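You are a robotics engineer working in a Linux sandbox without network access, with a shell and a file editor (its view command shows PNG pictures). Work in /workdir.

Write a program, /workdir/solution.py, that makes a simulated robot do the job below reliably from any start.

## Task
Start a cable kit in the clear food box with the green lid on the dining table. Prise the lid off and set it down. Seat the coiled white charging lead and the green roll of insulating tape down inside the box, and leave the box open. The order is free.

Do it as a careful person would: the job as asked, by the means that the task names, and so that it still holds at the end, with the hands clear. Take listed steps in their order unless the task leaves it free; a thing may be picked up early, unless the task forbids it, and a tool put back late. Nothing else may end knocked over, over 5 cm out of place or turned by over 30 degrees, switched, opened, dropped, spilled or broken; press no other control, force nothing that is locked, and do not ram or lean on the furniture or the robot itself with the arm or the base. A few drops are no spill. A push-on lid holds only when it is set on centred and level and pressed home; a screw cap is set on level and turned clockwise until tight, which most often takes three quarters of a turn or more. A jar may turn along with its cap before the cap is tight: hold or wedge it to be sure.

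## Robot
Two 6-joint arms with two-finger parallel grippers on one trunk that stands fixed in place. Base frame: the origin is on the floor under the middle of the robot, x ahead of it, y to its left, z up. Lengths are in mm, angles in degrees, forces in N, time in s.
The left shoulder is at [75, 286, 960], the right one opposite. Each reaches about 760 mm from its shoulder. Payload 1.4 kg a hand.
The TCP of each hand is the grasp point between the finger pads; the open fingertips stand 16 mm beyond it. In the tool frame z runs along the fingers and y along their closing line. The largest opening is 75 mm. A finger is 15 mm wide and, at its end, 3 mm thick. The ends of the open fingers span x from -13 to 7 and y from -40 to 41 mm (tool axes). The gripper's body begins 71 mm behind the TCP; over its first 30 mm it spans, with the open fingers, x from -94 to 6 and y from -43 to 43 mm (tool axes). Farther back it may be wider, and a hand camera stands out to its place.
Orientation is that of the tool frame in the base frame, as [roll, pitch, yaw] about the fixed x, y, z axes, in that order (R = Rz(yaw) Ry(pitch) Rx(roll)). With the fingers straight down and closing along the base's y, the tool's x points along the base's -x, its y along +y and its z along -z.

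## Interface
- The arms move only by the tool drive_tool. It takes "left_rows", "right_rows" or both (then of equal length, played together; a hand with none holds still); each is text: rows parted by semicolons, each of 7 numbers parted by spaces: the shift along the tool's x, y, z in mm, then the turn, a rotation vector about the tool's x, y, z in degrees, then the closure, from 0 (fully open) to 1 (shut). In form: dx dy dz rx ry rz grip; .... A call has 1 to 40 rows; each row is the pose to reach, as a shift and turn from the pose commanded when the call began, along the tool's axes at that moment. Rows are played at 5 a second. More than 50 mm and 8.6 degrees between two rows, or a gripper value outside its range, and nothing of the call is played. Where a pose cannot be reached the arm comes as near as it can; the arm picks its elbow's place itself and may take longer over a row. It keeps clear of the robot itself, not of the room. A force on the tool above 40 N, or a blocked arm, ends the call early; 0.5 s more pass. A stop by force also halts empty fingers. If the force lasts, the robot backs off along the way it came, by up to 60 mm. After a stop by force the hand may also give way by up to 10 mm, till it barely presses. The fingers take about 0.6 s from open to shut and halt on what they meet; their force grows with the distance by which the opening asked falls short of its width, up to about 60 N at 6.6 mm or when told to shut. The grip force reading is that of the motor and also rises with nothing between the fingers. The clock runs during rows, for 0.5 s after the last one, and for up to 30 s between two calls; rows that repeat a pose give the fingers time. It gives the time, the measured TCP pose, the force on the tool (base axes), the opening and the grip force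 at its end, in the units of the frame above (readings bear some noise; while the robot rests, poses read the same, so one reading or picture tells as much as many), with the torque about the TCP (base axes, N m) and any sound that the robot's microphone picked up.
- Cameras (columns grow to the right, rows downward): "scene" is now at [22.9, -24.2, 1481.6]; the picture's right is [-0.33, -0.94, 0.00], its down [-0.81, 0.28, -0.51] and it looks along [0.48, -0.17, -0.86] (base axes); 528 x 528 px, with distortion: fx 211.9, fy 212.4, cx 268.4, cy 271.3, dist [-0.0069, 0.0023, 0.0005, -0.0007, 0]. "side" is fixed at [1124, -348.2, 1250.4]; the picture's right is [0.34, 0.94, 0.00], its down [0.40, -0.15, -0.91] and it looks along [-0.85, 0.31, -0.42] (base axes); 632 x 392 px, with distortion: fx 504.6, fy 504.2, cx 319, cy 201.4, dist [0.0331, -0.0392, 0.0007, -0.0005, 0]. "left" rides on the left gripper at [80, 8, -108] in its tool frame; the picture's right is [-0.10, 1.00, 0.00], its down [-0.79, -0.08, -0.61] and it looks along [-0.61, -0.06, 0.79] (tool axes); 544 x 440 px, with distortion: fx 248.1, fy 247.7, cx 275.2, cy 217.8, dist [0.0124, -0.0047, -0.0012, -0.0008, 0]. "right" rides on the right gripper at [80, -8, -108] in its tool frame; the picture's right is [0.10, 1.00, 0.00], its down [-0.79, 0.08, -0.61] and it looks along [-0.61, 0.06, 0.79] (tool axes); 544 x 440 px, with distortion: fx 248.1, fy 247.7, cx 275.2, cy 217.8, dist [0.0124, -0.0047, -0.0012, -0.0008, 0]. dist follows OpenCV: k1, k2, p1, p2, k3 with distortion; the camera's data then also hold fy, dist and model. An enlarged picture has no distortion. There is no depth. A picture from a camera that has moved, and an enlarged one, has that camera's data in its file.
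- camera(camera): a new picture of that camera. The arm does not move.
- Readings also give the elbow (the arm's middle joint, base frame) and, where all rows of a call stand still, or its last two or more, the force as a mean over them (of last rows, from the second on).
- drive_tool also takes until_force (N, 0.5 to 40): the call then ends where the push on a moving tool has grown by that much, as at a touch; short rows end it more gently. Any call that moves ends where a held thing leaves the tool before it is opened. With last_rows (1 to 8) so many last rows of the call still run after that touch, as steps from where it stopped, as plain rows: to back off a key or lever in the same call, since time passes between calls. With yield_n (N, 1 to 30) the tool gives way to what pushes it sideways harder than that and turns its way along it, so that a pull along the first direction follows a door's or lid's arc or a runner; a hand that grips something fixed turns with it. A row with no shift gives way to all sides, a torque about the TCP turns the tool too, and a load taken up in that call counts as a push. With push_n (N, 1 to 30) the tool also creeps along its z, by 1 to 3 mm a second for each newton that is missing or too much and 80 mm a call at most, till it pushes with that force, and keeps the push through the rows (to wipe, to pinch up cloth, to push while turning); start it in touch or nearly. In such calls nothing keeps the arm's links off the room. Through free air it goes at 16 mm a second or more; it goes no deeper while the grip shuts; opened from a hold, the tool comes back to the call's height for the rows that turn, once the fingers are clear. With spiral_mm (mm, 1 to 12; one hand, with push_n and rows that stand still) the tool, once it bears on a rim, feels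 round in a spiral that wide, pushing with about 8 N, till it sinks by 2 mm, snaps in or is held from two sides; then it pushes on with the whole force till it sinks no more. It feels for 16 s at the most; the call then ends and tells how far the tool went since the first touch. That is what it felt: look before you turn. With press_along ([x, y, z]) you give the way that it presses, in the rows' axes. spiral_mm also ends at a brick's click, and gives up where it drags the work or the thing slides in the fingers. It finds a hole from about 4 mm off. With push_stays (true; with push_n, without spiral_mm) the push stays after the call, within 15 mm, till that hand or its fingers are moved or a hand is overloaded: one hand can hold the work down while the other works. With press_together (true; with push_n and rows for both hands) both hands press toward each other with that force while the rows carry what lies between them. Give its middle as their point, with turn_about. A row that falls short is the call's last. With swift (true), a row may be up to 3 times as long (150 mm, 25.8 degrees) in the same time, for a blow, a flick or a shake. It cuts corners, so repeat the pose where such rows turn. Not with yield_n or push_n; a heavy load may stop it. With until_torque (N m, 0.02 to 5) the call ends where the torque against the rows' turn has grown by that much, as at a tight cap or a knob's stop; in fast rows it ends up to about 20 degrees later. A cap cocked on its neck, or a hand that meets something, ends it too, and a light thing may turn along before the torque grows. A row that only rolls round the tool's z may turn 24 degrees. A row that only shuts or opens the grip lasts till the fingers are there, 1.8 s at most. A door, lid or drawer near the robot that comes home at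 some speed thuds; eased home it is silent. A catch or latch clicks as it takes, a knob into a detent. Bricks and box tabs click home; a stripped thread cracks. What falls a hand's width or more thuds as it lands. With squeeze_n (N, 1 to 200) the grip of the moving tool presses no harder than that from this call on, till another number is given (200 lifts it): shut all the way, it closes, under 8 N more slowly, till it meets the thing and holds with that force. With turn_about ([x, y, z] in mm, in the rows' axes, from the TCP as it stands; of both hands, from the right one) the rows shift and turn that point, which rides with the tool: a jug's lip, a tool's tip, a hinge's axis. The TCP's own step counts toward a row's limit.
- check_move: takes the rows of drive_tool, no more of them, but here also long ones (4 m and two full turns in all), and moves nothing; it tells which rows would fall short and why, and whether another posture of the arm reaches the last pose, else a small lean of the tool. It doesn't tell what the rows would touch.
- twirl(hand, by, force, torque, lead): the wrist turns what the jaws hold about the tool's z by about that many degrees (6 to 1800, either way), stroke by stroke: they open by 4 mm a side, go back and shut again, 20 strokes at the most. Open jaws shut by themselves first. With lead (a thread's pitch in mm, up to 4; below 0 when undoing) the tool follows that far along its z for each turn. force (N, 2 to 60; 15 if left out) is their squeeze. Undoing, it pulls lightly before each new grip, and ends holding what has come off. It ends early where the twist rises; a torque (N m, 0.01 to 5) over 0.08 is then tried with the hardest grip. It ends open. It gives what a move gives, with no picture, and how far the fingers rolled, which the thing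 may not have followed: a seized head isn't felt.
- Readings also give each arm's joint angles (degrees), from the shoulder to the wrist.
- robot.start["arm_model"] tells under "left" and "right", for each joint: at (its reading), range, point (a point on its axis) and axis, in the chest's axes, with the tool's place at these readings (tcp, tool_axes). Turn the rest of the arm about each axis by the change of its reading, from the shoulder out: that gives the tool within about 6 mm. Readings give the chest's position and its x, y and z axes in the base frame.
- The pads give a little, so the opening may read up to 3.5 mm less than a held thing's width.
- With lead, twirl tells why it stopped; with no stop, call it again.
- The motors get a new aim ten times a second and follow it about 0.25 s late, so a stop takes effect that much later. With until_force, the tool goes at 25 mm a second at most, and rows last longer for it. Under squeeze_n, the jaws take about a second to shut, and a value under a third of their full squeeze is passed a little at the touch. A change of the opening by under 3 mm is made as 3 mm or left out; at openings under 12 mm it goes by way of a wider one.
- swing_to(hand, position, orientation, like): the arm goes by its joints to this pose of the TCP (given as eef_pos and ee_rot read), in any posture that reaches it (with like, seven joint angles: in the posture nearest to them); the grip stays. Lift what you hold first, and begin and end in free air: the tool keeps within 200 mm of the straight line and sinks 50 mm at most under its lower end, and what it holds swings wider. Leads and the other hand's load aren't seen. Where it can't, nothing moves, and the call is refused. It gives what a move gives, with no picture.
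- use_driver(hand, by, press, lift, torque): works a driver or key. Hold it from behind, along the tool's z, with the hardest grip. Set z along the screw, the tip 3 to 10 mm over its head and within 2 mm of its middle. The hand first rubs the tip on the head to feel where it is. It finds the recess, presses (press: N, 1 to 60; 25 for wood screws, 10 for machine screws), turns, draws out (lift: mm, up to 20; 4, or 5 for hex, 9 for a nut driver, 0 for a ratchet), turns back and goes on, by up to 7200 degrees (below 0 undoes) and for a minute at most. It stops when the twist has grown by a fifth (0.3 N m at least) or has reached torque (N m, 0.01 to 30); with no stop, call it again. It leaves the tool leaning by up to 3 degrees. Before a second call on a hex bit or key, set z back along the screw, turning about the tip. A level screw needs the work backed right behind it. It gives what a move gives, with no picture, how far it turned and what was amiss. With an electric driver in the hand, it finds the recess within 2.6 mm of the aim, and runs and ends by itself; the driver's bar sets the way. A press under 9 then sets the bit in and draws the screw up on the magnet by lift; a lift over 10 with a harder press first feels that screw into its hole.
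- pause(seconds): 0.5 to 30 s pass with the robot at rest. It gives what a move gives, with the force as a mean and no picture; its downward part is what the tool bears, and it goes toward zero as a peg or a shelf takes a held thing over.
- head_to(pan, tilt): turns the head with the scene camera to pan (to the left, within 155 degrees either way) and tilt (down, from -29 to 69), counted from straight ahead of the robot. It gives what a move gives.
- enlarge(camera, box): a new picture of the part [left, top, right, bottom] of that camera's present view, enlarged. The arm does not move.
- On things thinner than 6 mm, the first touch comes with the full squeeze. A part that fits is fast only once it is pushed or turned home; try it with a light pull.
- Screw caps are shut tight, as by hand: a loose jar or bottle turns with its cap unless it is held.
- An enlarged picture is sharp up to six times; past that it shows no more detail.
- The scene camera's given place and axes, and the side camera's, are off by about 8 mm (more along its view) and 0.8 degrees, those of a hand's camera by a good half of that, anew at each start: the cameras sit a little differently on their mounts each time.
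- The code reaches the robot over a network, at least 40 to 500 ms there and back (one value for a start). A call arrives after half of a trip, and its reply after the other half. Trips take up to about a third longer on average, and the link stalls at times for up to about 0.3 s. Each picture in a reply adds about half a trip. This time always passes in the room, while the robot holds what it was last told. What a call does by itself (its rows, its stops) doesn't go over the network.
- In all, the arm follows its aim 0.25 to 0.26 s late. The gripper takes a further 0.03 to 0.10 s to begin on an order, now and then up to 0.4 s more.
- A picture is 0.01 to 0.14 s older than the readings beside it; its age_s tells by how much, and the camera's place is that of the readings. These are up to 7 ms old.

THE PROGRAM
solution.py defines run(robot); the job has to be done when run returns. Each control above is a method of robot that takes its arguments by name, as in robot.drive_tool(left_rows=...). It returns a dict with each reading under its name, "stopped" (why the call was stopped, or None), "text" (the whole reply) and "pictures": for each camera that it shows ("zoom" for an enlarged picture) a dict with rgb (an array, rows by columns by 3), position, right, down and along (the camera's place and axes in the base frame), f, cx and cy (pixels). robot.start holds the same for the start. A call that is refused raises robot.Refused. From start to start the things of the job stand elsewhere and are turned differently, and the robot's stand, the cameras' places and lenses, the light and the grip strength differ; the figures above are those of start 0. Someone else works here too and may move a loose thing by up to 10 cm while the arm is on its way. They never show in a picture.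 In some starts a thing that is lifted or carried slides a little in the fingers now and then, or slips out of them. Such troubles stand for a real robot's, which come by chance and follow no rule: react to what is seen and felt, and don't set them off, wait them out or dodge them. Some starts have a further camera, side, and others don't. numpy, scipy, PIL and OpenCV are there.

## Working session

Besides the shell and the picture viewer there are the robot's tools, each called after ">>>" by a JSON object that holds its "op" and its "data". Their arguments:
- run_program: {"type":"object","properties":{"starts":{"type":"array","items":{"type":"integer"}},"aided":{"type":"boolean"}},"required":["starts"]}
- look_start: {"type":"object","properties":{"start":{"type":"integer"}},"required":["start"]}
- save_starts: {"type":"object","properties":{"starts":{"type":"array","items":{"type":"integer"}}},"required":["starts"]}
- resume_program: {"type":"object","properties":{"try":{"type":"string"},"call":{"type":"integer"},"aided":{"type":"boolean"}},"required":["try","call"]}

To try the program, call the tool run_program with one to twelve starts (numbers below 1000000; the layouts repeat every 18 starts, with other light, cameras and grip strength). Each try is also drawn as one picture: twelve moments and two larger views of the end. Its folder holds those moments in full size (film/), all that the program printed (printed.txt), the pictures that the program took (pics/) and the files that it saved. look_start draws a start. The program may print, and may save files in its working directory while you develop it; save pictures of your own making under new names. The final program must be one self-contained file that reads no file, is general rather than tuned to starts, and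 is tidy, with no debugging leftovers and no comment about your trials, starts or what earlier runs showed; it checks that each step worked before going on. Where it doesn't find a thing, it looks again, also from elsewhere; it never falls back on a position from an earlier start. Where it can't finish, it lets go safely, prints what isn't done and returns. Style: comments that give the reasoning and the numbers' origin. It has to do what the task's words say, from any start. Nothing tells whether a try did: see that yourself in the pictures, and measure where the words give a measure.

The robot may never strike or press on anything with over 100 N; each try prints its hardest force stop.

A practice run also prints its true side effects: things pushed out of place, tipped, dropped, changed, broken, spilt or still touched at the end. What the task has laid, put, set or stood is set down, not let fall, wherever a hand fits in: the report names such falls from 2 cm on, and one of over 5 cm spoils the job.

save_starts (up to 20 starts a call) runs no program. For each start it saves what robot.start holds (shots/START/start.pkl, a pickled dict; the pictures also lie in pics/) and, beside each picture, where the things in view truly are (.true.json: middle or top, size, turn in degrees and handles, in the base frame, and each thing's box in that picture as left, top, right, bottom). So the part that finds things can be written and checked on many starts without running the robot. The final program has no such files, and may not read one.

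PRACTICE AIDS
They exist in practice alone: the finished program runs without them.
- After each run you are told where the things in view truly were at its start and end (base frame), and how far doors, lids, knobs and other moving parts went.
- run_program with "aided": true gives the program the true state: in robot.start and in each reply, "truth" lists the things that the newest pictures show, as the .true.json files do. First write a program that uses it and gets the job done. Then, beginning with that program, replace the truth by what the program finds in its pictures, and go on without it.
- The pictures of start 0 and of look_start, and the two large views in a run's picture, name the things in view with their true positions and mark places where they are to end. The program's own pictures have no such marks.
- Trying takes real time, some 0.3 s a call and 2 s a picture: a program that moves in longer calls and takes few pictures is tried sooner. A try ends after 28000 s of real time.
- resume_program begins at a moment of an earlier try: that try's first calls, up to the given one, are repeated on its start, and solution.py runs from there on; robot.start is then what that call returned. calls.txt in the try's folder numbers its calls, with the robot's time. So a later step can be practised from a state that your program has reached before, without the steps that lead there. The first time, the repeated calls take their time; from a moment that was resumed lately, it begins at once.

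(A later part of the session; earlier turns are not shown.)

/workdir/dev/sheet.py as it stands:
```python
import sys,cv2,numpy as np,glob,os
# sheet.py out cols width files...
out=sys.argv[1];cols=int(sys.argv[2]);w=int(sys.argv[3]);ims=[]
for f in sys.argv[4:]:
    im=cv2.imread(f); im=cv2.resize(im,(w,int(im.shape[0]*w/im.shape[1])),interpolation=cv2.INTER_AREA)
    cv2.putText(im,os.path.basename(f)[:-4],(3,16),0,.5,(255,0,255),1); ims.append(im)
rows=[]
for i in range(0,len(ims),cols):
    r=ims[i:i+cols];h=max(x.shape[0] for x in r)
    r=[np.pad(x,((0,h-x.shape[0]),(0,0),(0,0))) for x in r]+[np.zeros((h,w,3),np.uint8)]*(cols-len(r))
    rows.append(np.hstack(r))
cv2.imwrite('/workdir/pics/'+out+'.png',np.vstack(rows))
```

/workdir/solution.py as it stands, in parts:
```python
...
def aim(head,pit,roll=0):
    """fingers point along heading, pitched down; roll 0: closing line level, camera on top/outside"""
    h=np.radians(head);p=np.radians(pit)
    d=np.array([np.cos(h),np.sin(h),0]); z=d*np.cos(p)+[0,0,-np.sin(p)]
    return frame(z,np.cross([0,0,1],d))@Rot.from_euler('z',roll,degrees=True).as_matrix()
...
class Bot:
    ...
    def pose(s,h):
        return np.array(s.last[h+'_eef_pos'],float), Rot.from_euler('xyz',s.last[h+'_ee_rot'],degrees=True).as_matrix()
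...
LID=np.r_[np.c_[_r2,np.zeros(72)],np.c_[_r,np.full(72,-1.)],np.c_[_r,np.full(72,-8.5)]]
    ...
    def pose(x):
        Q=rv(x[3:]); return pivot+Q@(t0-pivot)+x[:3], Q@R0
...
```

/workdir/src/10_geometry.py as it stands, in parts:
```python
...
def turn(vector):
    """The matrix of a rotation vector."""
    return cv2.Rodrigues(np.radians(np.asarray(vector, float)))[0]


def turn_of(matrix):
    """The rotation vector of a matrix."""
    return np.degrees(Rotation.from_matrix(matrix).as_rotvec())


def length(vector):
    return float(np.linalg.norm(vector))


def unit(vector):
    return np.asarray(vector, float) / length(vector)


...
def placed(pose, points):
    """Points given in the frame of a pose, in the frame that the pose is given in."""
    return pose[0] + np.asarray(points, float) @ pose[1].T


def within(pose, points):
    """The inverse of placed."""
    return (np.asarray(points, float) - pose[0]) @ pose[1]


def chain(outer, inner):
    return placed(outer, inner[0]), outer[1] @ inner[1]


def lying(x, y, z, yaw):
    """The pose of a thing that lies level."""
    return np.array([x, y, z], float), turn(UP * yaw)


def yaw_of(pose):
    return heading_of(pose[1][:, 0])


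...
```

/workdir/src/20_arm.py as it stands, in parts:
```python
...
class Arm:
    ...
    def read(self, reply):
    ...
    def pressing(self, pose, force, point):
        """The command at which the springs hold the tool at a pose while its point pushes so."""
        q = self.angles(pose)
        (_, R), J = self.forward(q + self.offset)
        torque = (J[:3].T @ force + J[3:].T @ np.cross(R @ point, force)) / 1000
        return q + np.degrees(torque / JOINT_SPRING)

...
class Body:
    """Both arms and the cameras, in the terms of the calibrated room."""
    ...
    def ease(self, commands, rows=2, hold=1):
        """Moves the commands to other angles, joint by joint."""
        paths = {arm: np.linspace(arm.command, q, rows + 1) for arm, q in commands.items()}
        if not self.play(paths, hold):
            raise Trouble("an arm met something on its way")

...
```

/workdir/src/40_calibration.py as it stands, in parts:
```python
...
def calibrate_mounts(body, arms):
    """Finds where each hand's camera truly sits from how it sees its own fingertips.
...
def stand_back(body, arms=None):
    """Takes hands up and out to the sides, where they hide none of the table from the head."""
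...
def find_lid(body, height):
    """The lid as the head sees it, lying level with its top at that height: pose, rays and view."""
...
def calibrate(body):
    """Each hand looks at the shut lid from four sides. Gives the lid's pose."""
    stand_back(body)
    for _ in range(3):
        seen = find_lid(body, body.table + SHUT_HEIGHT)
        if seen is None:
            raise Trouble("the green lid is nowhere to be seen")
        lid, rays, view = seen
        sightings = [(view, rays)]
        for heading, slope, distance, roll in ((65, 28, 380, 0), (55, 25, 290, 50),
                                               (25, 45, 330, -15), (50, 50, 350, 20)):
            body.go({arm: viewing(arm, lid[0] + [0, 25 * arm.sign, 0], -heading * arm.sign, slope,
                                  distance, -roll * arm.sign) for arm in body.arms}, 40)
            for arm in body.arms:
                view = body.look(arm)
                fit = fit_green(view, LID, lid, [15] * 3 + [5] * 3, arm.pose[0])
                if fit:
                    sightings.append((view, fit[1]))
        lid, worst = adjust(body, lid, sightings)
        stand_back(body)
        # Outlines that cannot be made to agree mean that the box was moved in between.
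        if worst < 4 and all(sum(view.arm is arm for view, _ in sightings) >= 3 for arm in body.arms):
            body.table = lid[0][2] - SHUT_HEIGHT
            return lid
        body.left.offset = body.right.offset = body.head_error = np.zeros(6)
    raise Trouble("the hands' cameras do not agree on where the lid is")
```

```bash
cd /workdir/src; sed -i 's/(25, 45, 330, -15), (50, 50, 350, 20)/(35, 45, 370, -15), (55, 42, 340, 20)/; s/lid\[0\] + \[0, 25 \* arm.sign, 0\]/lid[0] + [0, 35 * arm.sign, 0]/' 40_calibration.py
cat > 50_prise.py <<'E'
# ---------------------------------------------------------------- prising the lid

# The box is too light to stay down when its lid is lifted, and too wide for a hand. So one hand
# sets its lower fingertip on the wall and its upper one under the lid's skirt, and opens. The
# other hand backs the box from the far side, which gives the lower fingertip its friction.
SKIRT = 5.0  # how far the lid stands out over the wall
SPREAD_GAP = 10.0  # the opening at which the spreading hand comes in
TIP_CORNER = np.array([7.0, 0.0, 16.0])  # the fingertips' corner on the camera's side
BACKING_POINT = np.array([-20.0, 0.0, 1.0])  # on the fingers' slanted edges


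def facing(lid):
    """The lid's frame, turned by quarters till its x points ahead, and its half width along y."""
    quarters = round(yaw_of(lid) / 90)
    return (lid[0], lid[1] @ turn(UP * -90 * quarters)), LID_A if quarters % 2 else LID_B


def spreader_axes(sign, heading, pitch, lead=8):
    """Tool axes at the left (+1) or right wall, and the direction from the upper tip to the lower.
    The lower tip is nearer to the wall by `lead` degrees, so that it alone bears on it."""
    z = aim(-heading * sign, pitch)[:, 2]
    inward = np.array([0, -sign, 0.0])
    across = inward - z * (z @ inward)
    along_wall = unit(np.cross(z, across))
    along_wall *= -np.sign(along_wall[2])
    lean = np.arcsin(np.sin(np.radians(lead)) / length(across))
    down = along_wall * np.cos(lean) + unit(across) * np.sin(lean)
    return np.c_[np.cross(down * sign, z), down * sign, z], down


def lid_from_hand(body, arm, lid):
    """The lid's pose as one hand sees it nearby, which takes out what calibration leaves over."""
    fit = fit_green(body.look(arm), LID, lid, [4] * 3 + [1.5] * 3, arm.pose[0])
    return fit[0] if fit else lid


def prise(body, lid, spreader, backer, force, slant, depth=14):
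    """One go at the lid. True if its seal was heard to pop."""
    axes, down = spreader_axes(spreader.sign, *slant)
    upper_tip = TIP_CORNER - [0, spreader.sign * (SPREAD_GAP / 2 + 3), 0]
    lower_tip = upper_tip * [1, -1, 1]
    back_axes = aim(-90 * backer.sign, 42)
    seen = {spreader: lid, backer: lid}

    def stand(out, up):
        (front, half), (back, _) = facing(seen[spreader]), facing(seen[backer])
        tip = np.array([0, spreader.sign * (half - SKIRT + 2 + out), up - depth])
        edge = np.array([-5, backer.sign * (half + out), up - 3])
        return {spreader: chain(front, (tip - axes @ upper_tip, axes)),
                backer: chain(back, (edge - back_axes @ BACKING_POINT, back_axes))}

    spreader.gap_command, backer.gap_command = SPREAD_GAP, 66
    body.go(stand(50, 70), 40)
    for out, up in ((25, 20), (10, 0)):
        seen = {arm: lid_from_hand(body, arm, seen[arm]) for arm in seen}
        body.go(stand(out, up), 15, exact=True)
    seen[spreader] = lid_from_hand(body, spreader, seen[spreader])
    body.go(stand(2, 0), 5, exact=True)
    touch = stand(-2, 0)
    inward = facing(lid)[0][1][:, 1] * -spreader.sign

    def clamp(push, gap):
        # The hand rises by half of what it opens, so that the lower tip stays where it is. The
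        # backer bears higher up than that tip, and leans down a little to keep the box from tipping.
        p, R = touch[spreader]
        p = p - R @ axes.T @ down * (gap - SPREAD_GAP) / 2
        return {spreader: spreader.pressing((p, R), inward * push - 2 * UP, lower_tip),
                backer: backer.pressing(touch[backer], -inward * push - UP * push / 4, BACKING_POINT)}

    body.ease(clamp(force, SPREAD_GAP), rows=14, hold=2)
    lid_from_hand(body, spreader, seen[spreader])
    body.sounds = ""
    for gap in (14, 18, 22, 26, 31, 36):
        spreader.gap_command = gap
        body.ease(clamp(force, gap), rows=1, hold=2)
        if "pop" in body.sounds:
            break
    lid_from_hand(body, spreader, seen[spreader])
    body.ease(clamp(0, gap), rows=10)
    body.go({arm: (arm.pose[0] + [0, 25 * arm.sign, 0], arm.pose[1]) for arm in seen}, 5)
    body.go(stand(50, 70), 20)
    return "pop" in body.sounds


E
cat > 90_debug.py <<'E'
# ---- debug layer
import pickle,sys,time
np.set_printoptions(precision=1,suppress=True,linewidth=170)
class Dbg: truth=None; n=0; verbose=True; log=[]; body=None; snaps={}
def thing(n):
    t=[t for t in Dbg.truth if t['name']==n and 'centre' in t and t['centre'][0]<790]
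    return t[0] if t else Dbg.known.get(n)
Dbg.known={}
def tr():
    if not Dbg.truth: return ''
    o=[]
    for n,k in (('food box','box'),('lid','lid'),('coiled charging lead','coil'),('insulating tape','tape')):
        t=thing(n)
        if t:
            s=f"{k} {[int(round(v)) for v in t['centre']]} y{t['yaw']:.0f} t{t['tilt']}"
            if Dbg.known.get(k)!=s: o.append(s)
            Dbg.known[k]=s; Dbg.known[n]=t
    return ' | '.join(o)
_call=Body.call
def call(self,name,**a):
    r=_call(self,name,**a); Dbg.n+=1; Dbg.body=self
    if r.get('truth'): Dbg.truth=r['truth']
    t=tr()
    if name=='drive_tool' and (Dbg.verbose or t or r.get('heard') or r['stopped']):
        s=' ; '.join(f"{arm.side[0]} {arm.pose[0]} F{np.array(r[arm.side+'_wrist_force']).round().astype(int)} g{arm.gap:.0f}" for arm in self.arms if arm.side+'_rows' in a)
        print(f'[{Dbg.n}]',s,r['stopped'] or '',r.get('heard') or '',t)
    elif t: print(f'[{Dbg.n}]',name,t)
    if 'short' in r['text'] or 'reach' in r['text']: print('   TEXT',r['text'][:300])
    if Dbg.n-1 in Dbg.snaps or True:
        pass
    return r
Body.call=call
def state(b): return dict(table=b.table,head=b.head_error.copy(),arms=[(a.offset.copy(),a.mount.copy(),a.command.copy(),a.gap_command) for a in b.arms])
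_play=Body.play
def play(self,*a,**k):
    r=_play(self,*a,**k); Dbg.snaps[Dbg.n]=state(self); return r
Body.play=play
_look=Body.look
def look(self,arm=None,box=None):
    v=_look(self,arm,box); v.n=Dbg.n; Dbg.snaps[Dbg.n]=state(self)
    Dbg.log.append(dict(n=Dbg.n,side=arm and arm.side,box=box,rgb=cv2.imencode('.png',v.rgb)[1],matrix=v.matrix,dist=v.distortion,pose=v.pose,hand=arm and arm.pose,gap=arm and arm.gap,
        truth={n:thing(n) for n in ('food box','lid','coiled charging lead','insulating tape')} if Dbg.truth else None,tag=sys._getframe(2 if sys._getframe(1).f_code.co_name=='look_closely' else 1).f_code.co_name,table=self.table))
    return v
Body.look=look
_fit=fit_green
def fit_green(view,shape,guess,spread,pivot=None):
    f=_fit(view,shape,guess,spread,pivot)
    if Dbg.verbose:
        if f: print('   fit',getattr(view,'n',''),view.arm and view.arm.side[0],len(f[1]),f[0][0],'d',f[0][0]-guess[0],'rot',turn_of(f[0][1]),*(('tool',within(f[0],view.arm.pose[0]),'y',(f[0][1].T@view.arm.pose[1][:,1]*100).round()) if view.arm else ()))
        else: print('   fit',getattr(view,'n',''),'NONE')
    return f
_adjust=adjust
def adjust(body,lid,s):
    t=time.process_time(); r=_adjust(body,lid,s); print('adjust',len(s),r[0][0],round(yaw_of(r[0]),1),'worst %.2f'%r[1],body.left.offset,body.right.offset,body.head_error,body.left.mount,body.right.mount,'%.1fs'%(time.process_time()-t)); return r
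def side(body,X,w=90):
    p=Dbg.start['pictures']['side']; d=np.array(X,float)-p['position']; z=d@p['along']; u,v=p['cx']+p['f']*(d@p['right'])/z,p['cy']+p['f']*(d@p['down'])/z
    h=w*392/632; u=np.clip(u,w,632-w); v=np.clip(v,h,392-h)
    body.call('enlarge',camera='side',box=[int(u-w),int(v-h),int(u+w),int(v+h)])
def begin(robot,resume=None):
    Dbg.truth=robot.start.get('truth'); Dbg.start=robot.start
    if resume:
        run,n=resume; st,snaps=pickle.load(open(f'/workdir/runs/{run}/state.pkl','rb')); Dbg.start=st
        class R: start={**st,**{k:v for k,v in robot.start.items() if k not in('arm_model','chest position','chest axes')}}
        body=Body(R); body.robot=robot; s=snaps[max(k for k in snaps if k<=n)]; Dbg.n=n; Dbg.snaps={k:v for k,v in snaps.items() if k<=n}
        body.table=s['table']; body.head_error=s['head']
        for a,(o,m,c,g) in zip(body.arms,s['arms']): a.offset,a.mount,a.command,a.gap_command=o,m,c,g
    else: body=Body(robot)
    print(tr()); return body
def finish():
    st=dict(Dbg.start); st['pictures']={k:{a:b for a,b in p.items() if a!='rgb'} for k,p in st['pictures'].items()}
    pickle.dump((st,Dbg.snaps),open('state.pkl','wb')); pickle.dump(Dbg.log,open('views.pkl','wb'))
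def true_pose(n,dz=0):
    t=thing(n); return lying(*(np.array(t['centre'],float)+[0,0,dz]),t['yaw'])
E
cat > b.sh <<'E'
#!/bin/bash
# b.sh [experiment]: with an argument, adds the debug layer and that experiment
cd /workdir/src; if [ -z "$1" ]; then cat [1-8]*.py > ../solution.py; else cat [1-8]*.py 90_debug.py $1 > ../solution.py; fi; python3 -m py_compile ../solution.py
E
chmod +x b.sh
cat > x1.py <<'E'
def run(robot):
    body=begin(robot)
    try:
        Dbg.verbose=False
        print('unsure',calibrate_mounts(body,body.arms))
        lid=calibrate(body)
        Dbg.verbose=True
        for N in (7,12,18,25):
            print('N',N)
            if prise(body,lid,body.left,body.right,N,(32,29)): break
            stand_back(body); lid=find_lid(body,body.table+SHUT_HEIGHT)[0]
    finally: finish()
E
./b.sh x1.py
```

```text
(no output)
```

>>> {"op": "run_program", "data": {"starts": [3], "aided": true}}

```text
start 3: the program crashed; ended at 174 s after 142 calls; force stops 0; side effects: none; picture: runs/015_start3/film.png
truly, at the start (base frame, mm): food box middle [530.0, -50.0, 795.0], turned 0.0 degrees; coiled charging lead middle [471.0, -281.0, 771.0], turned -86.0 degrees; insulating tape middle [579.0, 76.0, 769.0], turned 140.0 degrees; lid middle [530.0, -50.0, 828.0], turned 0.0 degrees
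truly, at the end (base frame, mm): food box middle [535.0, -32.0, 795.0], turned 2.0 degrees; coiled charging lead middle [471.0, -281.0, 771.0], turned -86.0 degrees; insulating tape middle [579.0, 76.0, 769.0], turned 140.0 degrees; lid middle [535.0, -32.0, 828.0], turned 2.0 degrees
truly, parts that move: salt mill top turns from 0 (shut) to 360 (open) degrees: 0 at the start, 0 to 0 on the way, 0 at the end; wallet flap turns from 0 (shut) to 175 (open) degrees: -0 at the start, -0 to -0 on the way, -0 at the end; pepper mill top turns from 0 (shut) to 360 (open) degrees: 0 at the start, 0 to 0 on the way, 0 at the end
5 -121.7  819.9] F[-4 -1  0] g66   box [534, -35, 795] y2 t0 | lid [534, -35, 828] y2 t0
[127] l [509.2  45.6 817.7] F[-3  1  3] g9   lid [534, -35, 828] y2 t0
[128] l [493.1  33.2 799.9] F[ 0 22  1] g9 ; r [ 521.2 -108.6  821.9] F[  0 -23   7] g66   box [535, -33, 795] y2 t1 | lid [535, -32, 829] y2 t1
[129] camera lid [535, -32, 829] y2 t1
   fit 129 l 102 [523.  -38.4 838.7] d [-2.6 -5.3  5. ] rot [-1.2 -2.3  0.7] tool [-30.4  72.8 -36. ] y [-67.  -8. -74.]
[130] l [492.   33.3 798.5] F[ 0 21  0] g14 ; r [ 521.2 -108.5  822. ] F[ -1 -22   6] g66   box [535, -32, 795] y2 t1 | lid [535, -32, 829] y2 t1
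[131] l [491.3  33.3 797.4] F[-1 22  1] g18 ; r [ 521.3 -108.3  822.2] F[ -2 -23   7] g66   lid [535, -32, 829] y2 t1
[132] l [491.8  33.5 798.1] F[-4 21  0] g22 ; r [ 521.4 -108.2  822.3] F[ -1 -23   7] g66   box [535, -32, 796] y2 t1 | lid [535, -32, 829] y2 t1
[133] l [492.6  33.8 799.2] F[-4 23 -1] g26 ; r [ 521.2 -107.8  822.9] F[  6 -24   7] g66   lid [535, -32, 829] y2 t1
[134] l [493.6  34.  801. ] F[-4 21  0] g30 ; r [ 521.2 -107.9  822.7] F[  2 -22   7] g66   lid [535, -32, 829] y2 t1
[135] l [495.   34.  802.7] F[-2 22 -2] g36 ; r [ 521.3 -107.9  822.8] F[  4 -22   6] g66   lid [535, -31, 829] y2 t1
[136] camera lid [535, -31, 829] y2 t1
   fit 136 l 102 [523.3 -37.2 839.8] d [-2.3 -4.1  6.1] rot [-1.7 -2.3  0.8] tool [-28.6  72.7 -33.8] y [-67.  -5. -74.]
[137] l [504.4  48.3 801.9] F[-2  1  1] g36 ; r [ 524.1 -118.   820.1] F[3 0 0] g66   box [535, -32, 795] y2 t0 | lid [535, -32, 828] y2 t0
[138] l [505.3  69.1 800.8] F[ 3 -2 -5] g36 ; r [ 526.1 -141.1  818.9] F[3 0 0] g66   lid [535, -32, 828] y2 t0
[139] l [507.3  92.5 885.7] F[ 3 -2 -6] g36 ; r [ 522.5 -161.   882.7] F[-8  1 -4] g66   lid [535, -32, 828] y2 t0
[140] l [505.2  92.8 923.3] F[ 0  0 -5] g36 ; r [ 522.3 -159.   926.3] F[-5  0 -2] g66   lid [535, -32, 828] y2 t0
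[141] l [340.5 408.  985.9] F[ 3  1 -1] g36 ; r [ 343.7 -410.1  990.7] F[ 3 -2  2] g66   lid [535, -32, 828] y2 t0
[142] camera lid [535, -32, 828] y2 t0
Traceback (most recent call last):
  File "solution.py", line 764, in run
    stand_back(body); lid=find_lid(body,body.table+SHUT_HEIGHT)[0]
                          ~~~~~~~~~~~~~~~~~~~~~~~~~~~~~~~~~~~~~^^^
TypeError: 'NoneType' object is not subscriptable
```

```bash
cd /workdir/runs/015_start3; head -48 printed.txt | cut -c1-230; ls pics | tail -4
```

```text
box [530, -50, 795] y0 t0 | lid [530, -50, 828] y0 t0 | coil [471, -281, 771] y-86 t0 | tape [579, 76, 769] y140 t0
[1] l [ 266.3   64.8 1021.3] F[0 0 0] g75 ; r [ 295.1 -155.7 1020.4] F[0 0 0] g75   lid [530, -50, 828] y0 t0
[2] enlarge lid [530, -50, 828] y0 t0
[3] enlarge lid [530, -50, 828] y0 t0
[4] l [ 266.3   64.9 1021.3] F[ 0 -1  1] g0 ; r [ 295.2 -155.7 1020.4] F[ 0  0 -1] g0   lid [530, -50, 828] y0 t0
[5] enlarge lid [530, -50, 828] y0 t0
[6] enlarge lid [530, -50, 828] y0 t0
[7] l [ 266.2   64.8 1021.3] F[0 0 0] g75 ; r [ 295.2 -155.7 1020.4] F[1 0 0] g75   lid [530, -50, 828] y0 t0
unsure []
[8] l [338.4 410.4 989.3] F[-2 -2 -2] g75 ; r [ 335.8 -408.1  989.8] F[-3  5 -2] g75   lid [530, -50, 828] y0 t0
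[9] camera lid [530, -50, 828] y0 t0
[10] enlarge lid [530, -50, 828] y0 t0
[11] l [433.5 168.5 990.6] F[-6  0 -1] g75 ; r [ 434.3 -266.9  991.7] F[-8  4 -5] g75   lid [530, -50, 828] y0 t0
[12] camera lid [530, -50, 828] y0 t0
[13] camera lid [530, -50, 828] y0 t0
[14] l [477.  112.2 938.5] F[ 3 -1  1] g75 ; r [ 477.8 -212.9  939.1] F[ 2 -2  3] g75   lid [530, -50, 828] y0 t0
[15] camera lid [530, -50, 828] y0 t0
[16] camera lid [530, -50, 828] y0 t0
[17] l [ 398.6   51.1 1032.2] F[-1  1 -1] g75 ; r [ 401.4 -150.1 1028.3] F[5 2 1] g75   lid [530, -50, 828] y0 t0
[18] camera lid [530, -50, 828] y0 t0
[19] camera lid [530, -50, 828] y0 t0
[20] l [ 461.8   96.6 1011.4] F[-9  3 -5] g75 ; r [ 460.6 -193.5 1009.8] F[-9  0 -5] g75   lid [530, -50, 828] y0 t0
[21] camera lid [530, -50, 828] y0 t0
[22] camera lid [530, -50, 828] y0 t0
adjust 9 [525.1 -51.5 833.5] -0.6 worst 0.97 [-0.4 -0.   0.4  2.2 -0.1 -0.8] [ 0.  -0.   0.2  1.9  1.  -2.4] [-1.4 -1.4 -2.9 -0.1 -0.  -0. ] [-5.4 -0.8  2.6] [-1.8 10.3 -0.5] 0.9s
[23] l [341.9 411.6 989.2] F[3 3 3] g75 ; r [ 339.4 -410.5  988.2] F[ 3 -2  2] g75   lid [530, -50, 828] y0 t0
N 7
[24] l [509.7  75.8 889.1] F[-3  3  1] g10 ; r [ 519.  -186.2  889.1] F[-9  0 -2] g66   lid [530, -50, 828] y0 t0
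[25] camera lid [530, -50, 828] y0 t0
   fit 25 l 127 [521.8 -47.2 835.3] d [-3.2  4.3  1.8] rot [-0.5 -0.5 -0.5] tool [-12.9 122.4  55.1] y [-61. -13. -78.]
[26] camera lid [530, -50, 828] y0 t0
   fit 26 r 114 [522.8 -49.9 835.1] d [-2.3  1.6  1.6] rot [ 0.   0.1 -0.3] tool [  -3.  -136.4   54.1] y [-100.    1.   -1.]
[27] l [506.4  56.2 839.1] F[-3  2  6] g10 ; r [ 518.7 -158.   842.7] F[ 0 -1  0] g66   lid [530, -50, 828] y0 t0
[28] l [508.5  55.  839.5] F[-2  1  3] g10 ; r [ 516.1 -157.3  836.1] F[-6  0  0] g66   lid [530, -50, 828] y0 t0
[29] r [ 518.4 -156.3  836.3] F[-1  0  0] g66   lid [530, -50, 828] y0 t0
[30] camera lid [530, -50, 828] y0 t0
   fit 30 l 150 [520.6 -47.9 835.4] d [-1.3 -0.7  0.1] rot [-0.7 -0.7 -0.5] tool [-12.9 102.6   5.5] y [-60. -13. -79.]
[31] camera lid [530, -50, 828] y0 t0
   fit 31 r 183 [522.3 -49.9 829.1] d [-0.4 -0.1 -5.9] rot [-5.3  0.2 -0.2] tool [  -3.5 -106.6   -2.7] y [-100.    0.   -0.]
[32] l [505.5  39.7 818.9] F[-2  2  3] g10 ; r [ 518.1 -143.3  826.3] F[-8 -1  3] g66   lid [530, -50, 828] y0 t0
[33] l [506.7  39.1 820.2] F[-2  2  3] g10 ; r [ 516.  -143.3  817.6] F[-7 -2  0] g66   lid [530, -50, 828] y0 t0
[34] r [ 517.9 -142.   821.6] F[-6 -1  0] g66   lid [530, -50, 828] y0 t0
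[35] camera lid [530, -50, 828] y0 t0
   fit 35 l 144 [521.6 -47.9 833.9] d [ 1.1  0.  -1.4] rot [-0.2 -1.5 -0.1] tool [-15.5  87.  -13.1] y [-61. -14. -78.]
[36] l [505.4  31.5 820. ] F[-3  2  3] g10 ; r [ 519.  -136.3  822. ] F[ 2 -1  1] g66   lid [530, -50, 828] y0 t0
[37] l [508.8  30.1 819.7] F[-2  1  2] g10 ; r [ 516.  -135.2  816.9] F[ 4 -1  0] g66   box [530, -49, 795] y0 t0 | lid [530, -49, 828] y0 t0
[38] l [508.8  31.3 819. ] F[-1  1  3] g10 ; r [ 515.3 -134.8  817.1] F[-4 -1  1] g66   box [530, -48, 795] y0 t0 | lid [530, -48, 828] y0 t0
[39] l [500.2  26.9 805.4] F[2 7 1] g10 ; r [ 514.5 -129.9  818.6] F[-2 -8  1] g66   box [529, -47, 795] y1 t1 | lid [529, -46, 829] y1 t1
159_left.json
159_left.png
166_scene.json
166_scene.png
```

```bash
cd /workdir/runs/015_start3; sed -n '49,175p' printed.txt | grep -v camera | cut -c1-190 | sed -n '1,14p;26,46p;60,78p'; python3 ../../dev/sheet.py a 3 440 $(ls pics/*_left.png | sed -n '9p;10p;14p;15p;19p;20p')
```

```text
   fit 40 l 95 [519.3 -46.7 835.6] d [-2.3  1.3  1.7] rot [-0.6 -1.9 -0.2] tool [-20.3  73.8 -28.8] y [-64. -11. -76.]
[41] l [499.9  26.9 804.6] F[0 6 0] g14 ; r [ 514.5 -129.8  818.6] F[-2 -7  2] g66   lid [529, -46, 829] y1 t1
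[42] l [498.3  27.4 802.3] F[-1  7  0] g18 ; r [ 514.5 -129.5  818.7] F[-2 -6  2] g66   box [529, -46, 795] y1 t1 | lid [529, -46, 829] y1 t1
[43] l [497.1  27.3 800.5] F[-2  7 -1] g22 ; r [ 514.5 -129.4  818.7] F[-2 -6  1] g66   lid [529, -46, 829] y1 t1
[44] l [496.   27.5 798.8] F[-2  6 -1] g26 ; r [ 514.5 -129.3  818.9] F[-1 -7  1] g66   lid [529, -46, 829] y1 t1
[45] l [497.1  27.7 799.9] F[-1  5 -2] g31 ; r [ 514.6 -129.2  818.9] F[-2 -6  2] g66   lid [529, -46, 829] y1 t1
[46] l [499.8  27.8 802.7] F[-2  6 -3] g36 ; r [ 514.6 -129.2  819. ] F[-1 -7  1] g66   lid [529, -46, 829] y1 t1
   fit 47 l 100 [519.9 -45.  836.6] d [-1.7  3.   2.7] rot [-0.9 -1.9 -0. ] tool [-21.2  73.3 -32.2] y [-66.  -8. -74.]
[48] l [505.   34.9 802.9] F[-2  0  1] g36 ; r [ 516.8 -131.7  819. ] F[-5  0  0] g66   box [531, -44, 795] y1 t0 | lid [531, -44, 828] y1 t0
[49] l [505.2  56.5 801.2] F[ 2 -3 -2] g36 ; r [ 518.2 -154.7  818.3] F[1 0 1] g66   lid [531, -44, 828] y1 t0
[50] l [506.4  78.3 885.4] F[ 1 -2 -2] g36 ; r [ 514.3 -175.3  884.3] F[-1  1 -2] g66   lid [531, -44, 828] y1 t0
[51] l [504.4  79.1 923.8] F[ 1 -1 -4] g36 ; r [ 514.9 -175.   926.4] F[-4  0 -3] g66   lid [531, -44, 828] y1 t0
[52] l [340.8 410.7 987. ] F[ 0 -2 -2] g36 ; r [ 343.3 -409.7  989. ] F[3 0 2] g66   lid [531, -44, 828] y1 t0
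[54] enlarge lid [531, -44, 828] y1 t0
[64] l [508.4  44.7 819.3] F[-2  1  2] g10 ; r [ 520.3 -137.4  821.3] F[-5 -1  1] g66   lid [531, -44, 828] y1 t0
   fit 65 l 151 [522.7 -42.1 833.7] d [ 0.7 -0.1 -1.7] rot [-0.1 -1.6  0.7] tool [-13.8  87.  -13.8] y [-61. -14. -78.]
[66] l [507.1  38.2 819.8] F[-1  1  3] g10 ; r [ 518.6 -130.8  821.2] F[-3 -1  0] g66   lid [531, -44, 828] y1 t0
[67] l [507.2  37.1 817. ] F[-3  2  3] g10 ; r [ 519.4 -130.3  820.6] F[-2 -2  0] g66   lid [531, -44, 828] y1 t0
[68] l [497.5  30.4 804.7] F[ 0 11  1] g10 ; r [ 519.  -122.3  822.6] F[ -6 -10   3] g66   box [533, -41, 795] y1 t1 | lid [533, -40, 829] y1 t1
   fit 69 l 136 [522.  -42.4 836.9] d [-0.7 -0.3  3.2] rot [-1.1 -2.   0.3] tool [-25.2  73.5 -29.9] y [-64. -10. -76.]
[70] l [495.3  30.3 801.7] F[ 0 11 -1] g14 ; r [ 519.  -122.2  822.7] F[ -4 -11   3] g66   lid [533, -40, 829] y1 t1
[71] l [493.4  30.4 799.1] F[-1 11  0] g18 ; r [ 519.  -122.1  822.8] F[ -5 -11   4] g66   box [533, -41, 796] y1 t1 | lid [533, -40, 829] y1 t1
[72] l [492.9  30.4 798.4] F[-1 10 -1] g22 ; r [ 519.1 -122.   822.8] F[ -4 -11   2] g66   lid [533, -40, 829] y1 t1
[73] l [493.   30.5 798.1] F[-2 11 -1] g26 ; r [ 519.2 -122.   822.9] F[ -5 -12   4] g66   lid [533, -40, 829] y1 t1
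[74] l [495.   31.1 800.3] F[-2  9 -2] g31 ; r [ 519.1 -121.8  823. ] F[ -4 -11   3] g66   lid [533, -40, 829] y1 t1
[75] l [496.7  31.  801.6] F[-2 10 -2] g36 ; r [ 519.2 -121.7  823.2] F[ -4 -11   3] g66   box [533, -40, 796] y1 t1 | lid [533, -40, 829] y1 t1
   fit 76 l 120 [522.7 -41.  837.5] d [-0.   1.1  3.9] rot [-1.2 -2.1  0.5] tool [-26.8  72.9 -33.4] y [-67.  -7. -74.]
[77] l [502.7  38.9 801.5] F[ 0  0 -2] g36 ; r [ 520.2 -126.7  820.6] F[-1  0 -1] g66   box [533, -40, 795] y1 t0 | lid [533, -40, 828] y1 t0
[78] l [503.5  60.4 800.9] F[ 2 -2 -3] g36 ; r [ 521.3 -150.5  819.3] F[1 0 0] g66   lid [533, -40, 828] y1 t0
[79] l [506.7  83.4 885.1] F[ 3 -1 -3] g36 ; r [ 515.5 -168.7  883.3] F[-2  1 -3] g66   lid [533, -40, 828] y1 t0
[80] l [505.9  82.3 923.6] F[-3  0 -1] g36 ; r [ 514.3 -167.5  922.6] F[-2 -1 -2] g66   lid [533, -40, 828] y1 t0
[81] l [341.4 408.7 986. ] F[3 3 1] g36 ; r [ 343.9 -409.2  992.3] F[ 4 -2  1] g66   lid [533, -40, 828] y1 t0
[83] enlarge lid [533, -40, 828] y1 t0
   fit 83 None 225 [528.  -41.2 833.5] d [ 0.  -1.2  0. ] rot [-0.   0.   0.6]
N 18
[97] l [508.8  41.1 818.8] F[ 0  0 -1] g10   box [533, -39, 795] y1 t0 | lid [533, -39, 828] y1 t0
[98] l [494.6  32.1 801.9] F[ 1 15  0] g10 ; r [ 519.5 -116.2  820.9] F[  3 -16   4] g66   box [534, -37, 795] y2 t1 | lid [534, -37, 829] y2 t0
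   fit 99 l 101 [522.2 -40.3 837.4] d [-2.3 -3.1  3.6] rot [-0.9 -2.2  0.6] tool [-28.2  73.2 -33.3] y [-66.  -9. -75.]
[100] l [492.8  31.9 799.2] F[-2 16  0] g14 ; r [ 519.5 -116.   821. ] F[  2 -16   6] g66   lid [534, -37, 829] y2 t1
[101] l [492.7  32.1 798.9] F[-1 16 -1] g18 ; r [ 519.5 -115.9  821. ] F[  3 -16   5] g66   lid [534, -37, 829] y2 t1
[102] l [491.5  32.  797.6] F[-1 16 -3] g22 ; r [ 519.5 -115.8  821. ] F[  3 -16   4] g66   lid [534, -36, 829] y2 t1
[103] l [493.4  32.1 798.9] F[-1 14 -2] g26 ; r [ 519.5 -115.7  821.1] F[  2 -16   4] g66   lid [534, -36, 829] y2 t1
[104] l [494.5  32.4 800.8] F[-2 15 -2] g31 ; r [ 519.7 -115.4  821.3] F[  3 -16   5] g66   lid [534, -36, 829] y2 t1
[105] l [495.6  32.6 802.2] F[-2 15 -3] g35 ; r [ 519.7 -115.3  821.3] F[  3 -17   6] g66   box [534, -36, 795] y2 t1 | lid [534, -36, 829] y2 t1
   fit 106 l 104 [522.7 -39.3 838.4] d [-1.8 -2.1  4.7] rot [-1.2 -2.2  0.7] tool [-27.6  73.  -33.6] y [-66.  -6. -74.]
[107] l [503.8  44.5 801.8] F[ 0  0 -1] g35 ; r [ 522.  -122.   821.9] F[-4 -1  0] g66   box [534, -36, 795] y2 t0 | lid [534, -36, 828] y2 t0
[108] l [503.8  65.8 800. ] F[ 1 -1 -2] g35 ; r [ 522.4 -146.   820.9] F[0 1 0] g66   lid [534, -36, 828] y2 t0
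[109] l [508.3  87.  885.4] F[ 4 -1 -2] g35 ; r [ 520.9 -164.6  883.8] F[ 0  1 -1] g66   lid [534, -36, 828] y2 t0
[110] l [508.3  88.  923.9] F[ 0 -1 -4] g35 ; r [ 521.4 -163.9  929.9] F[-8  0 -3] g66   lid [534, -36, 828] y2 t0
[111] l [342.1 407.7 987.8] F[3 2 1] g35 ; r [ 344.1 -408.5  991.1] F[ 4 -3  2] g66   lid [534, -36, 828] y2 t0
[113] enlarge lid [534, -36, 828] y2 t0
   fit 113 None 221 [529.1 -37.1 833.5] d [-1.9 -1.6  0. ] rot [-0.   0.   0.9]
N 25
[114] l [509.3  90.9 887.4] F[-2  1  5] g9 ; r [ 525.9 -171.   888.5] F[-10   1  -1] g66   lid [534, -36, 828] y2 t0
```

View /workdir/pics/a.png

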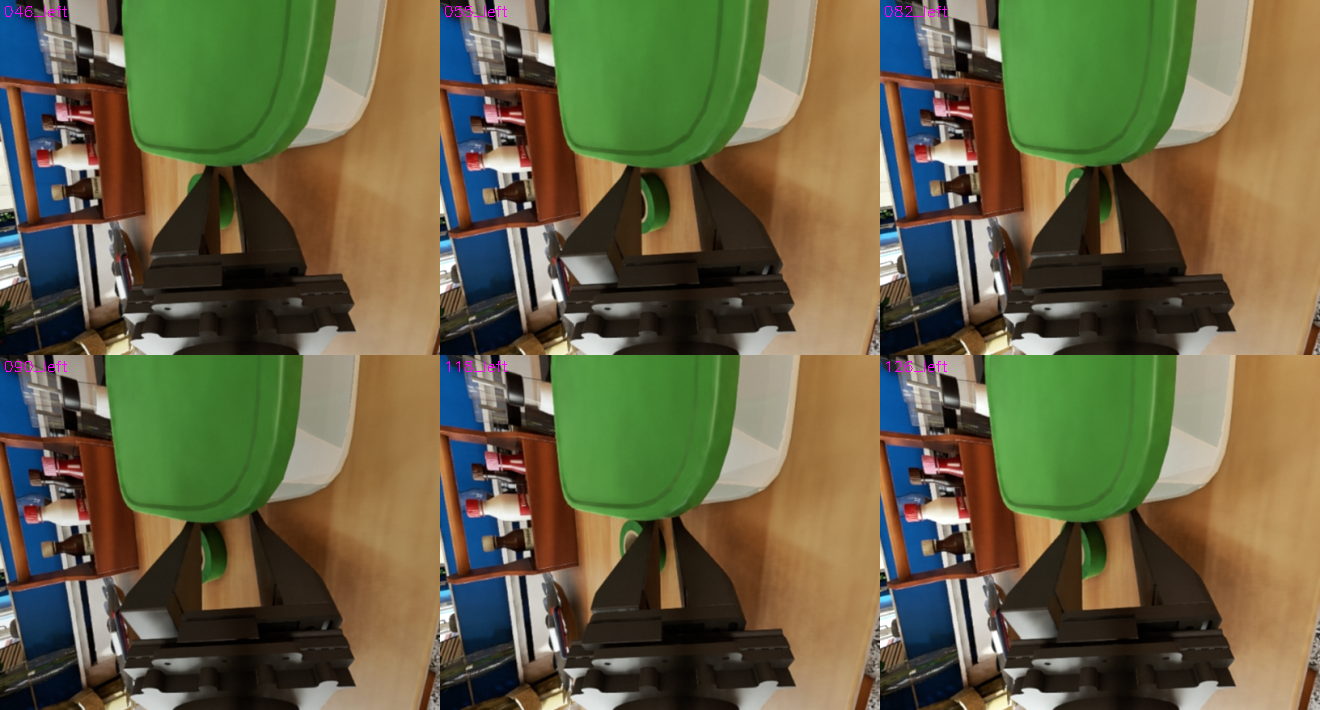

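```bash
cd /workdir/src; python3 - <<'E'
s=open('90_debug.py').read()
s=s.replace("""            if Dbg.known.get(k)!=s: o.append(s)
            Dbg.known[k]=s; Dbg.known[n]=t""","""            if Dbg.said.get(k)!=s: o.append(s)
            Dbg.said[k]=s; Dbg.known[n]=t""").replace("Dbg.known={}","Dbg.known={}; Dbg.said={}")
s=s.replace("(Dbg.verbose or t or r.get('heard') or r['stopped'])","(Dbg.verbose or (t and Dbg.verbose is not None) or r.get('heard') or r['stopped'])").replace("elif t: print(","elif t and Dbg.verbose is not None: print(")
open('90_debug.py','w').write(s)
E
cat > x2.py <<'E'
def run(robot):
    body=begin(robot,('015_start3',35)); S,B=body.left,body.right
    try:
        Dbg.verbose=None
        seen={S:lying(521.6,-47.9,833.9,0),B:lying(522.3,-49.9,834,0)}
        axes,down=spreader_axes(1,32,29,18); back=aim(90,42)
        up_tip=TIP_CORNER-[0,8,0]; low=TIP_CORNER+[0,8,0]
        def stand(out): return {S:chain(seen[S],(np.array([0,61.5+out,-32])-axes@low,axes)),B:chain(seen[B],(np.array([-5,-67.6-out,-3])-back@BACKING_POINT,back))}
        body.go(stand(8),10,exact=True); body.go(stand(2),5,exact=True); T=stand(-2)
        def show(t): print(t,'low tip',within(seen[S],placed(S.pose,low)),'y',(S.pose[1][:,1]*100).round(),'F',np.round(body.last['left_wrist_force']),thing('food box')['centre'],thing('food box')['tilt'])
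        c=Body.call
        def call(self,n,**a): self.last=c(self,n,**a); return self.last
        Body.call=call
        def clamp(N,fz,rows=3,hold=1): body.ease({S:S.pressing(T[S],np.array([0,-N,fz]),low),B:B.pressing(T[B],np.array([0,N,-N/4]),BACKING_POINT)},rows,hold)
        for N in (0,2,5,10,15):
            clamp(N,0); show(f'N {N}')
        for i in range(3): body.call('pause',seconds=1); show('wait')
        for fz in (-1,-2,-3,-4,-3,-2,0,1,2,3,4,5,6):
            clamp(15,fz,1); show(f'fz {fz}')
            if fz in (-3,3):
                for i in range(2): body.call('pause',seconds=1); show('wait')
    finally: finish()
E
./b.sh x2.py
```

```text
(no output)
```

>>> {"op": "resume_program", "data": {"try": "015_start3", "call": 35, "aided": true}}

```text
start 3: the program crashed; ended at 69 s after 27 calls; force stops 0; side effects: food box is still touched; food box/cap is still touched; picture: runs/016_start3/film.png
truly, at the start (base frame, mm): food box middle [530.0, -50.0, 795.0], turned 0.0 degrees; coiled charging lead middle [471.0, -281.0, 771.0], turned -86.0 degrees; insulating tape middle [579.0, 76.0, 769.0], turned 140.0 degrees; lid middle [530.0, -50.0, 828.0], turned 0.0 degrees
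truly, at the end (base frame, mm): food box middle [529.0, -44.0, 795.0], turned 1.0 degrees; coiled charging lead middle [471.0, -281.0, 771.0], turned -86.0 degrees; insulating tape middle [579.0, 76.0, 769.0], turned 140.0 degrees; lid middle [529.0, -44.0, 828.0], turned 1.0 degrees; salt mill middle [853.0, -144.0, 810.0], turned -90.0 degrees; salt mill top middle [853.0, -144.0, 881.0], turned to 0.0 degrees (shut 0.0, open 360.0); mill tray middle [898.0, -138.0, 767.0], turned -82.0 degrees; mayonnaise bottle middle [902.0, 53.0, 847.0], turned -40.0 degrees; chilli sauce bottle middle [902.0, -32.0, 829.0], turned -30.0 degrees; lid middle [902.0, -32.0, 886.0], turned -30.0 degrees; lid middle [902.0, 53.0, 921.0], turned -40.0 degrees; condiment caddy middle [928.0, 55.0, 867.0], turned -87.0 degrees; pepper mill middle [942.0, -132.0, 810.0], turned -90.0 degrees; wallet flap middle [922.0, -255.0, 780.0], turned to -0.0 degrees (shut 0.0, open 175.0); wallet middle [922.0, -255.0, 766.0], turned -86.0 degrees; pepper mill top middle [942.0, -132.0, 881.0], turned to 0.0 degrees (shut 0.0, open 360.0)
truly, parts that move: salt mill top turns from 0 (shut) to 360 (open) degrees: 0 at the start, 0 to 0 on the way, 0 at the end; pepper mill top turns from 0 (shut) to 360 (open) degrees: 0 at the start, 0 to 0 on the way, 0 at the end; wallet flap turns from 0 (shut) to 175 (open) degrees: -0 at the start, -0 to -0 on the way, -0 at the end
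95.0] 0
wait low tip [ -3.5  59.6 -32.7] y [-65. -16. -75.] F [ 0. 14.  1.] [531.0, -45.0, 795.0] 0
wait low tip [ -3.4  59.7 -32.7] y [-65. -16. -75.] F [-1. 13.  0.] [531.0, -45.0, 795.0] 0
fz -1 low tip [ -4.1  59.9 -33.8] y [-65. -15. -74.] F [-1. 13.  2.] [531.0, -45.0, 795.0] 0
fz -2 low tip [ -5.5  60.2 -36.7] y [-66. -15. -74.] F [-0. 13.  2.] [530.0, -44.0, 795.0] 0
fz -3 low tip [ -7.5  61.3 -41.9] y [-67. -14. -73.] F [ 1. 13.  2.] [528.0, -43.0, 795.0] 0
wait low tip [ -7.5  61.3 -42.1] y [-67. -14. -73.] F [ 0. 13.  2.] [528.0, -43.0, 795.0] 0
wait low tip [ -7.7  61.4 -42.3] y [-67. -14. -73.] F [ 1. 13.  1.] [528.0, -43.0, 795.0] 0
fz -4 low tip [-12.7  62.2 -51.2] y [-69. -13. -71.] F [ 0. 12.  2.] [526.0, -41.0, 795.0] 0
fz -3 low tip [-12.9  62.2 -51.3] y [-69. -12. -72.] F [-1. 13.  2.] [526.0, -41.0, 795.0] 0
wait low tip [-12.9  62.1 -51.3] y [-69. -12. -72.] F [-2. 14.  2.] [527.0, -41.0, 795.0] 0
wait low tip [-12.9  62.1 -51.3] y [-69. -12. -72.] F [-1. 13.  2.] [527.0, -41.0, 795.0] 0
fz -2 low tip [-12.6  62.1 -50.8] y [-68. -12. -72.] F [-2. 13.  2.] [527.0, -41.0, 795.0] 0
fz 0 low tip [-11.1  62.  -48.1] y [-68. -13. -72.] F [ 1. 13. -1.] [527.0, -41.0, 795.0] 0
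fz 1 low tip [ -9.   61.4 -44.7] y [-67. -14. -73.] F [ 1. 13. -2.] [528.0, -42.0, 795.0] 1
fz 2 low tip [ -7.2  60.8 -41.5] y [-66. -15. -74.] F [ 0. 14. -2.] [529.0, -43.0, 795.0] 1
[62] l [511.   32.7 797.5] F[-1  1  0] g10 ; r [ 514.3 -128.6  815.7] F[ 1 -2  1] g66 stopped in row 2 (left hand): the arm was blocked (hand on something outside); the commanded pose is now the measured one  box [529, -44, 795] y1 t0 | lid [529, -44, 828] y1 t0
Traceback (most recent call last):
  File "solution.py", line 772, in run
    clamp(15,fz,1); show(f'fz {fz}')
    ~~~~~^^^^^^^^^
  File "solution.py", line 767, in clamp
    def clamp(N,fz,rows=3,hold=1): body.ease({S:S.pressing(T[S],np.array([0,-N,fz]),low),B:B.pressing(T[B],np.array([0,N,-N/4]),BACKING_POINT)},rows,hold)
                                   ~~~~~~~~~^^^^^^^^^^^^^^^^^^^^^^^^^^^^^^^^^^^^^^^^^^^^^^^^^^^^^^^^^^^^^^^^^^^^^^^^^^^^^^^^^^^^^^^^^^^^^^^^^^^^^^^^^^^^^^
  File "solution.py", line 276, in ease
    raise Trouble("an arm met something on its way")
<run_path>.Trouble: an arm met something on its way
```

```bash
cd /workdir/src; head -9 ../runs/016_start3/printed.txt | cut -c1-150; cat > x2.py <<'E'
def run(robot):
    body=begin(robot,('015_start3',35)); S,B=body.left,body.right
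    c=Body.call
    def call(self,n,**a):
        r=c(self,n,**a)
        if n=='drive_tool': self.last=r
        return r
    Body.call=call
    try:
        Dbg.verbose=None
        seen={S:lying(521.6,-47.9,833.9,0),B:lying(522.3,-49.9,834,0)}; t0=true_pose('lid')
        for h,p,lead,N,fz in ((32,29,12,6,1),(32,29,12,12,1.5),(32,29,12,20,2),(40,22,10,6,1),(40,22,10,12,1.5),(40,22,10,20,2)):
            print('VARIANT',h,p,lead,N,fz)
            t=true_pose('lid'); L={a:(v[0]+t[0]-t0[0],t[1]) for a,v in seen.items()}
            axes,down=spreader_axes(1,h,p,lead); back=aim(90,42)
            up_tip=TIP_CORNER-[0,8,0]; low=TIP_CORNER+[0,8,0]
            def stand(out): return {S:chain(L[S],(np.array([0,63.5+out,-17])-axes@up_tip,axes)),B:chain(L[B],(np.array([-5,-67.6-out,-3])-back@BACKING_POINT,back))}
            S.gap_command=10
            body.go(stand(12),10,exact=True); body.go(stand(2),5,exact=True); T=stand(-2)
            def show(s):
                t=true_pose('lid'); F=(seen[S][0]+t[0]-t0[0],t[1]); d=[0,S.gap/2+3,0]
                print(' ',s,'up',within(F,placed(S.pose,TIP_CORNER-d)),'low',within(F,placed(S.pose,TIP_CORNER+d)),'F',np.round(body.last['left_wrist_force']),thing('food box')['centre'],thing('food box')['tilt'],thing('lid')['tilt'],body.sounds)
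            def clamp(N,fz,rows=3,hold=1,g=10): body.ease({S:S.pressing((T[S][0]-down*(g-10)/2,T[S][1]),np.array([0,-N,fz]),low),B:B.pressing(T[B],np.array([0,N,-N/4]),BACKING_POINT)},rows,hold)
            clamp(N,fz,10); show('clamped')
            S.gap_command=26; clamp(N,fz,1,2,20); show('open')
            if body.sounds: break
            clamp(0,0,8,g=20); body.go(stand(14),5)
    finally: finish()
E
./b.sh x2.py
```

```text
box [530, -50, 795] y0 t0 | lid [530, -50, 828] y0 t0 | coil [471, -281, 771] y-86 t0 | tape [579, 76, 769] y140 t0
N 0 low tip [  0.3  66.4 -32.1] y [-64. -17. -75.] F [-1.  1.  1.] [531.0, -46.0, 795.0] 0
N 2 low tip [ -0.4  64.9 -32.3] y [-64. -17. -75.] F [-2.  3.  2.] [530.0, -45.0, 795.0] 0
N 5 low tip [ -1.4  63.8 -33. ] y [-64. -16. -75.] F [-2.  5.  2.] [531.0, -45.0, 795.0] 0
N 10 low tip [ -2.3  61.6 -32.5] y [-64. -16. -75.] F [ 1.  9. -1.] [531.0, -45.0, 795.0] 0
N 15 low tip [ -3.5  59.6 -32.6] y [-65. -16. -75.] F [ 0. 13. -0.] [531.0, -45.0, 795.0] 0
wait low tip [ -3.5  59.6 -32.6] y [-65. -16. -75.] F [ 0. 12.  1.] [531.0, -45.0, 795.0] 0
wait low tip [ -3.5  59.6 -32.7] y [-65. -16. -75.] F [ 0. 14.  1.] [531.0, -45.0, 795.0] 0
wait low tip [ -3.4  59.7 -32.7] y [-65. -16. -75.] F [-1. 13.  0.] [531.0, -45.0, 795.0] 0
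```

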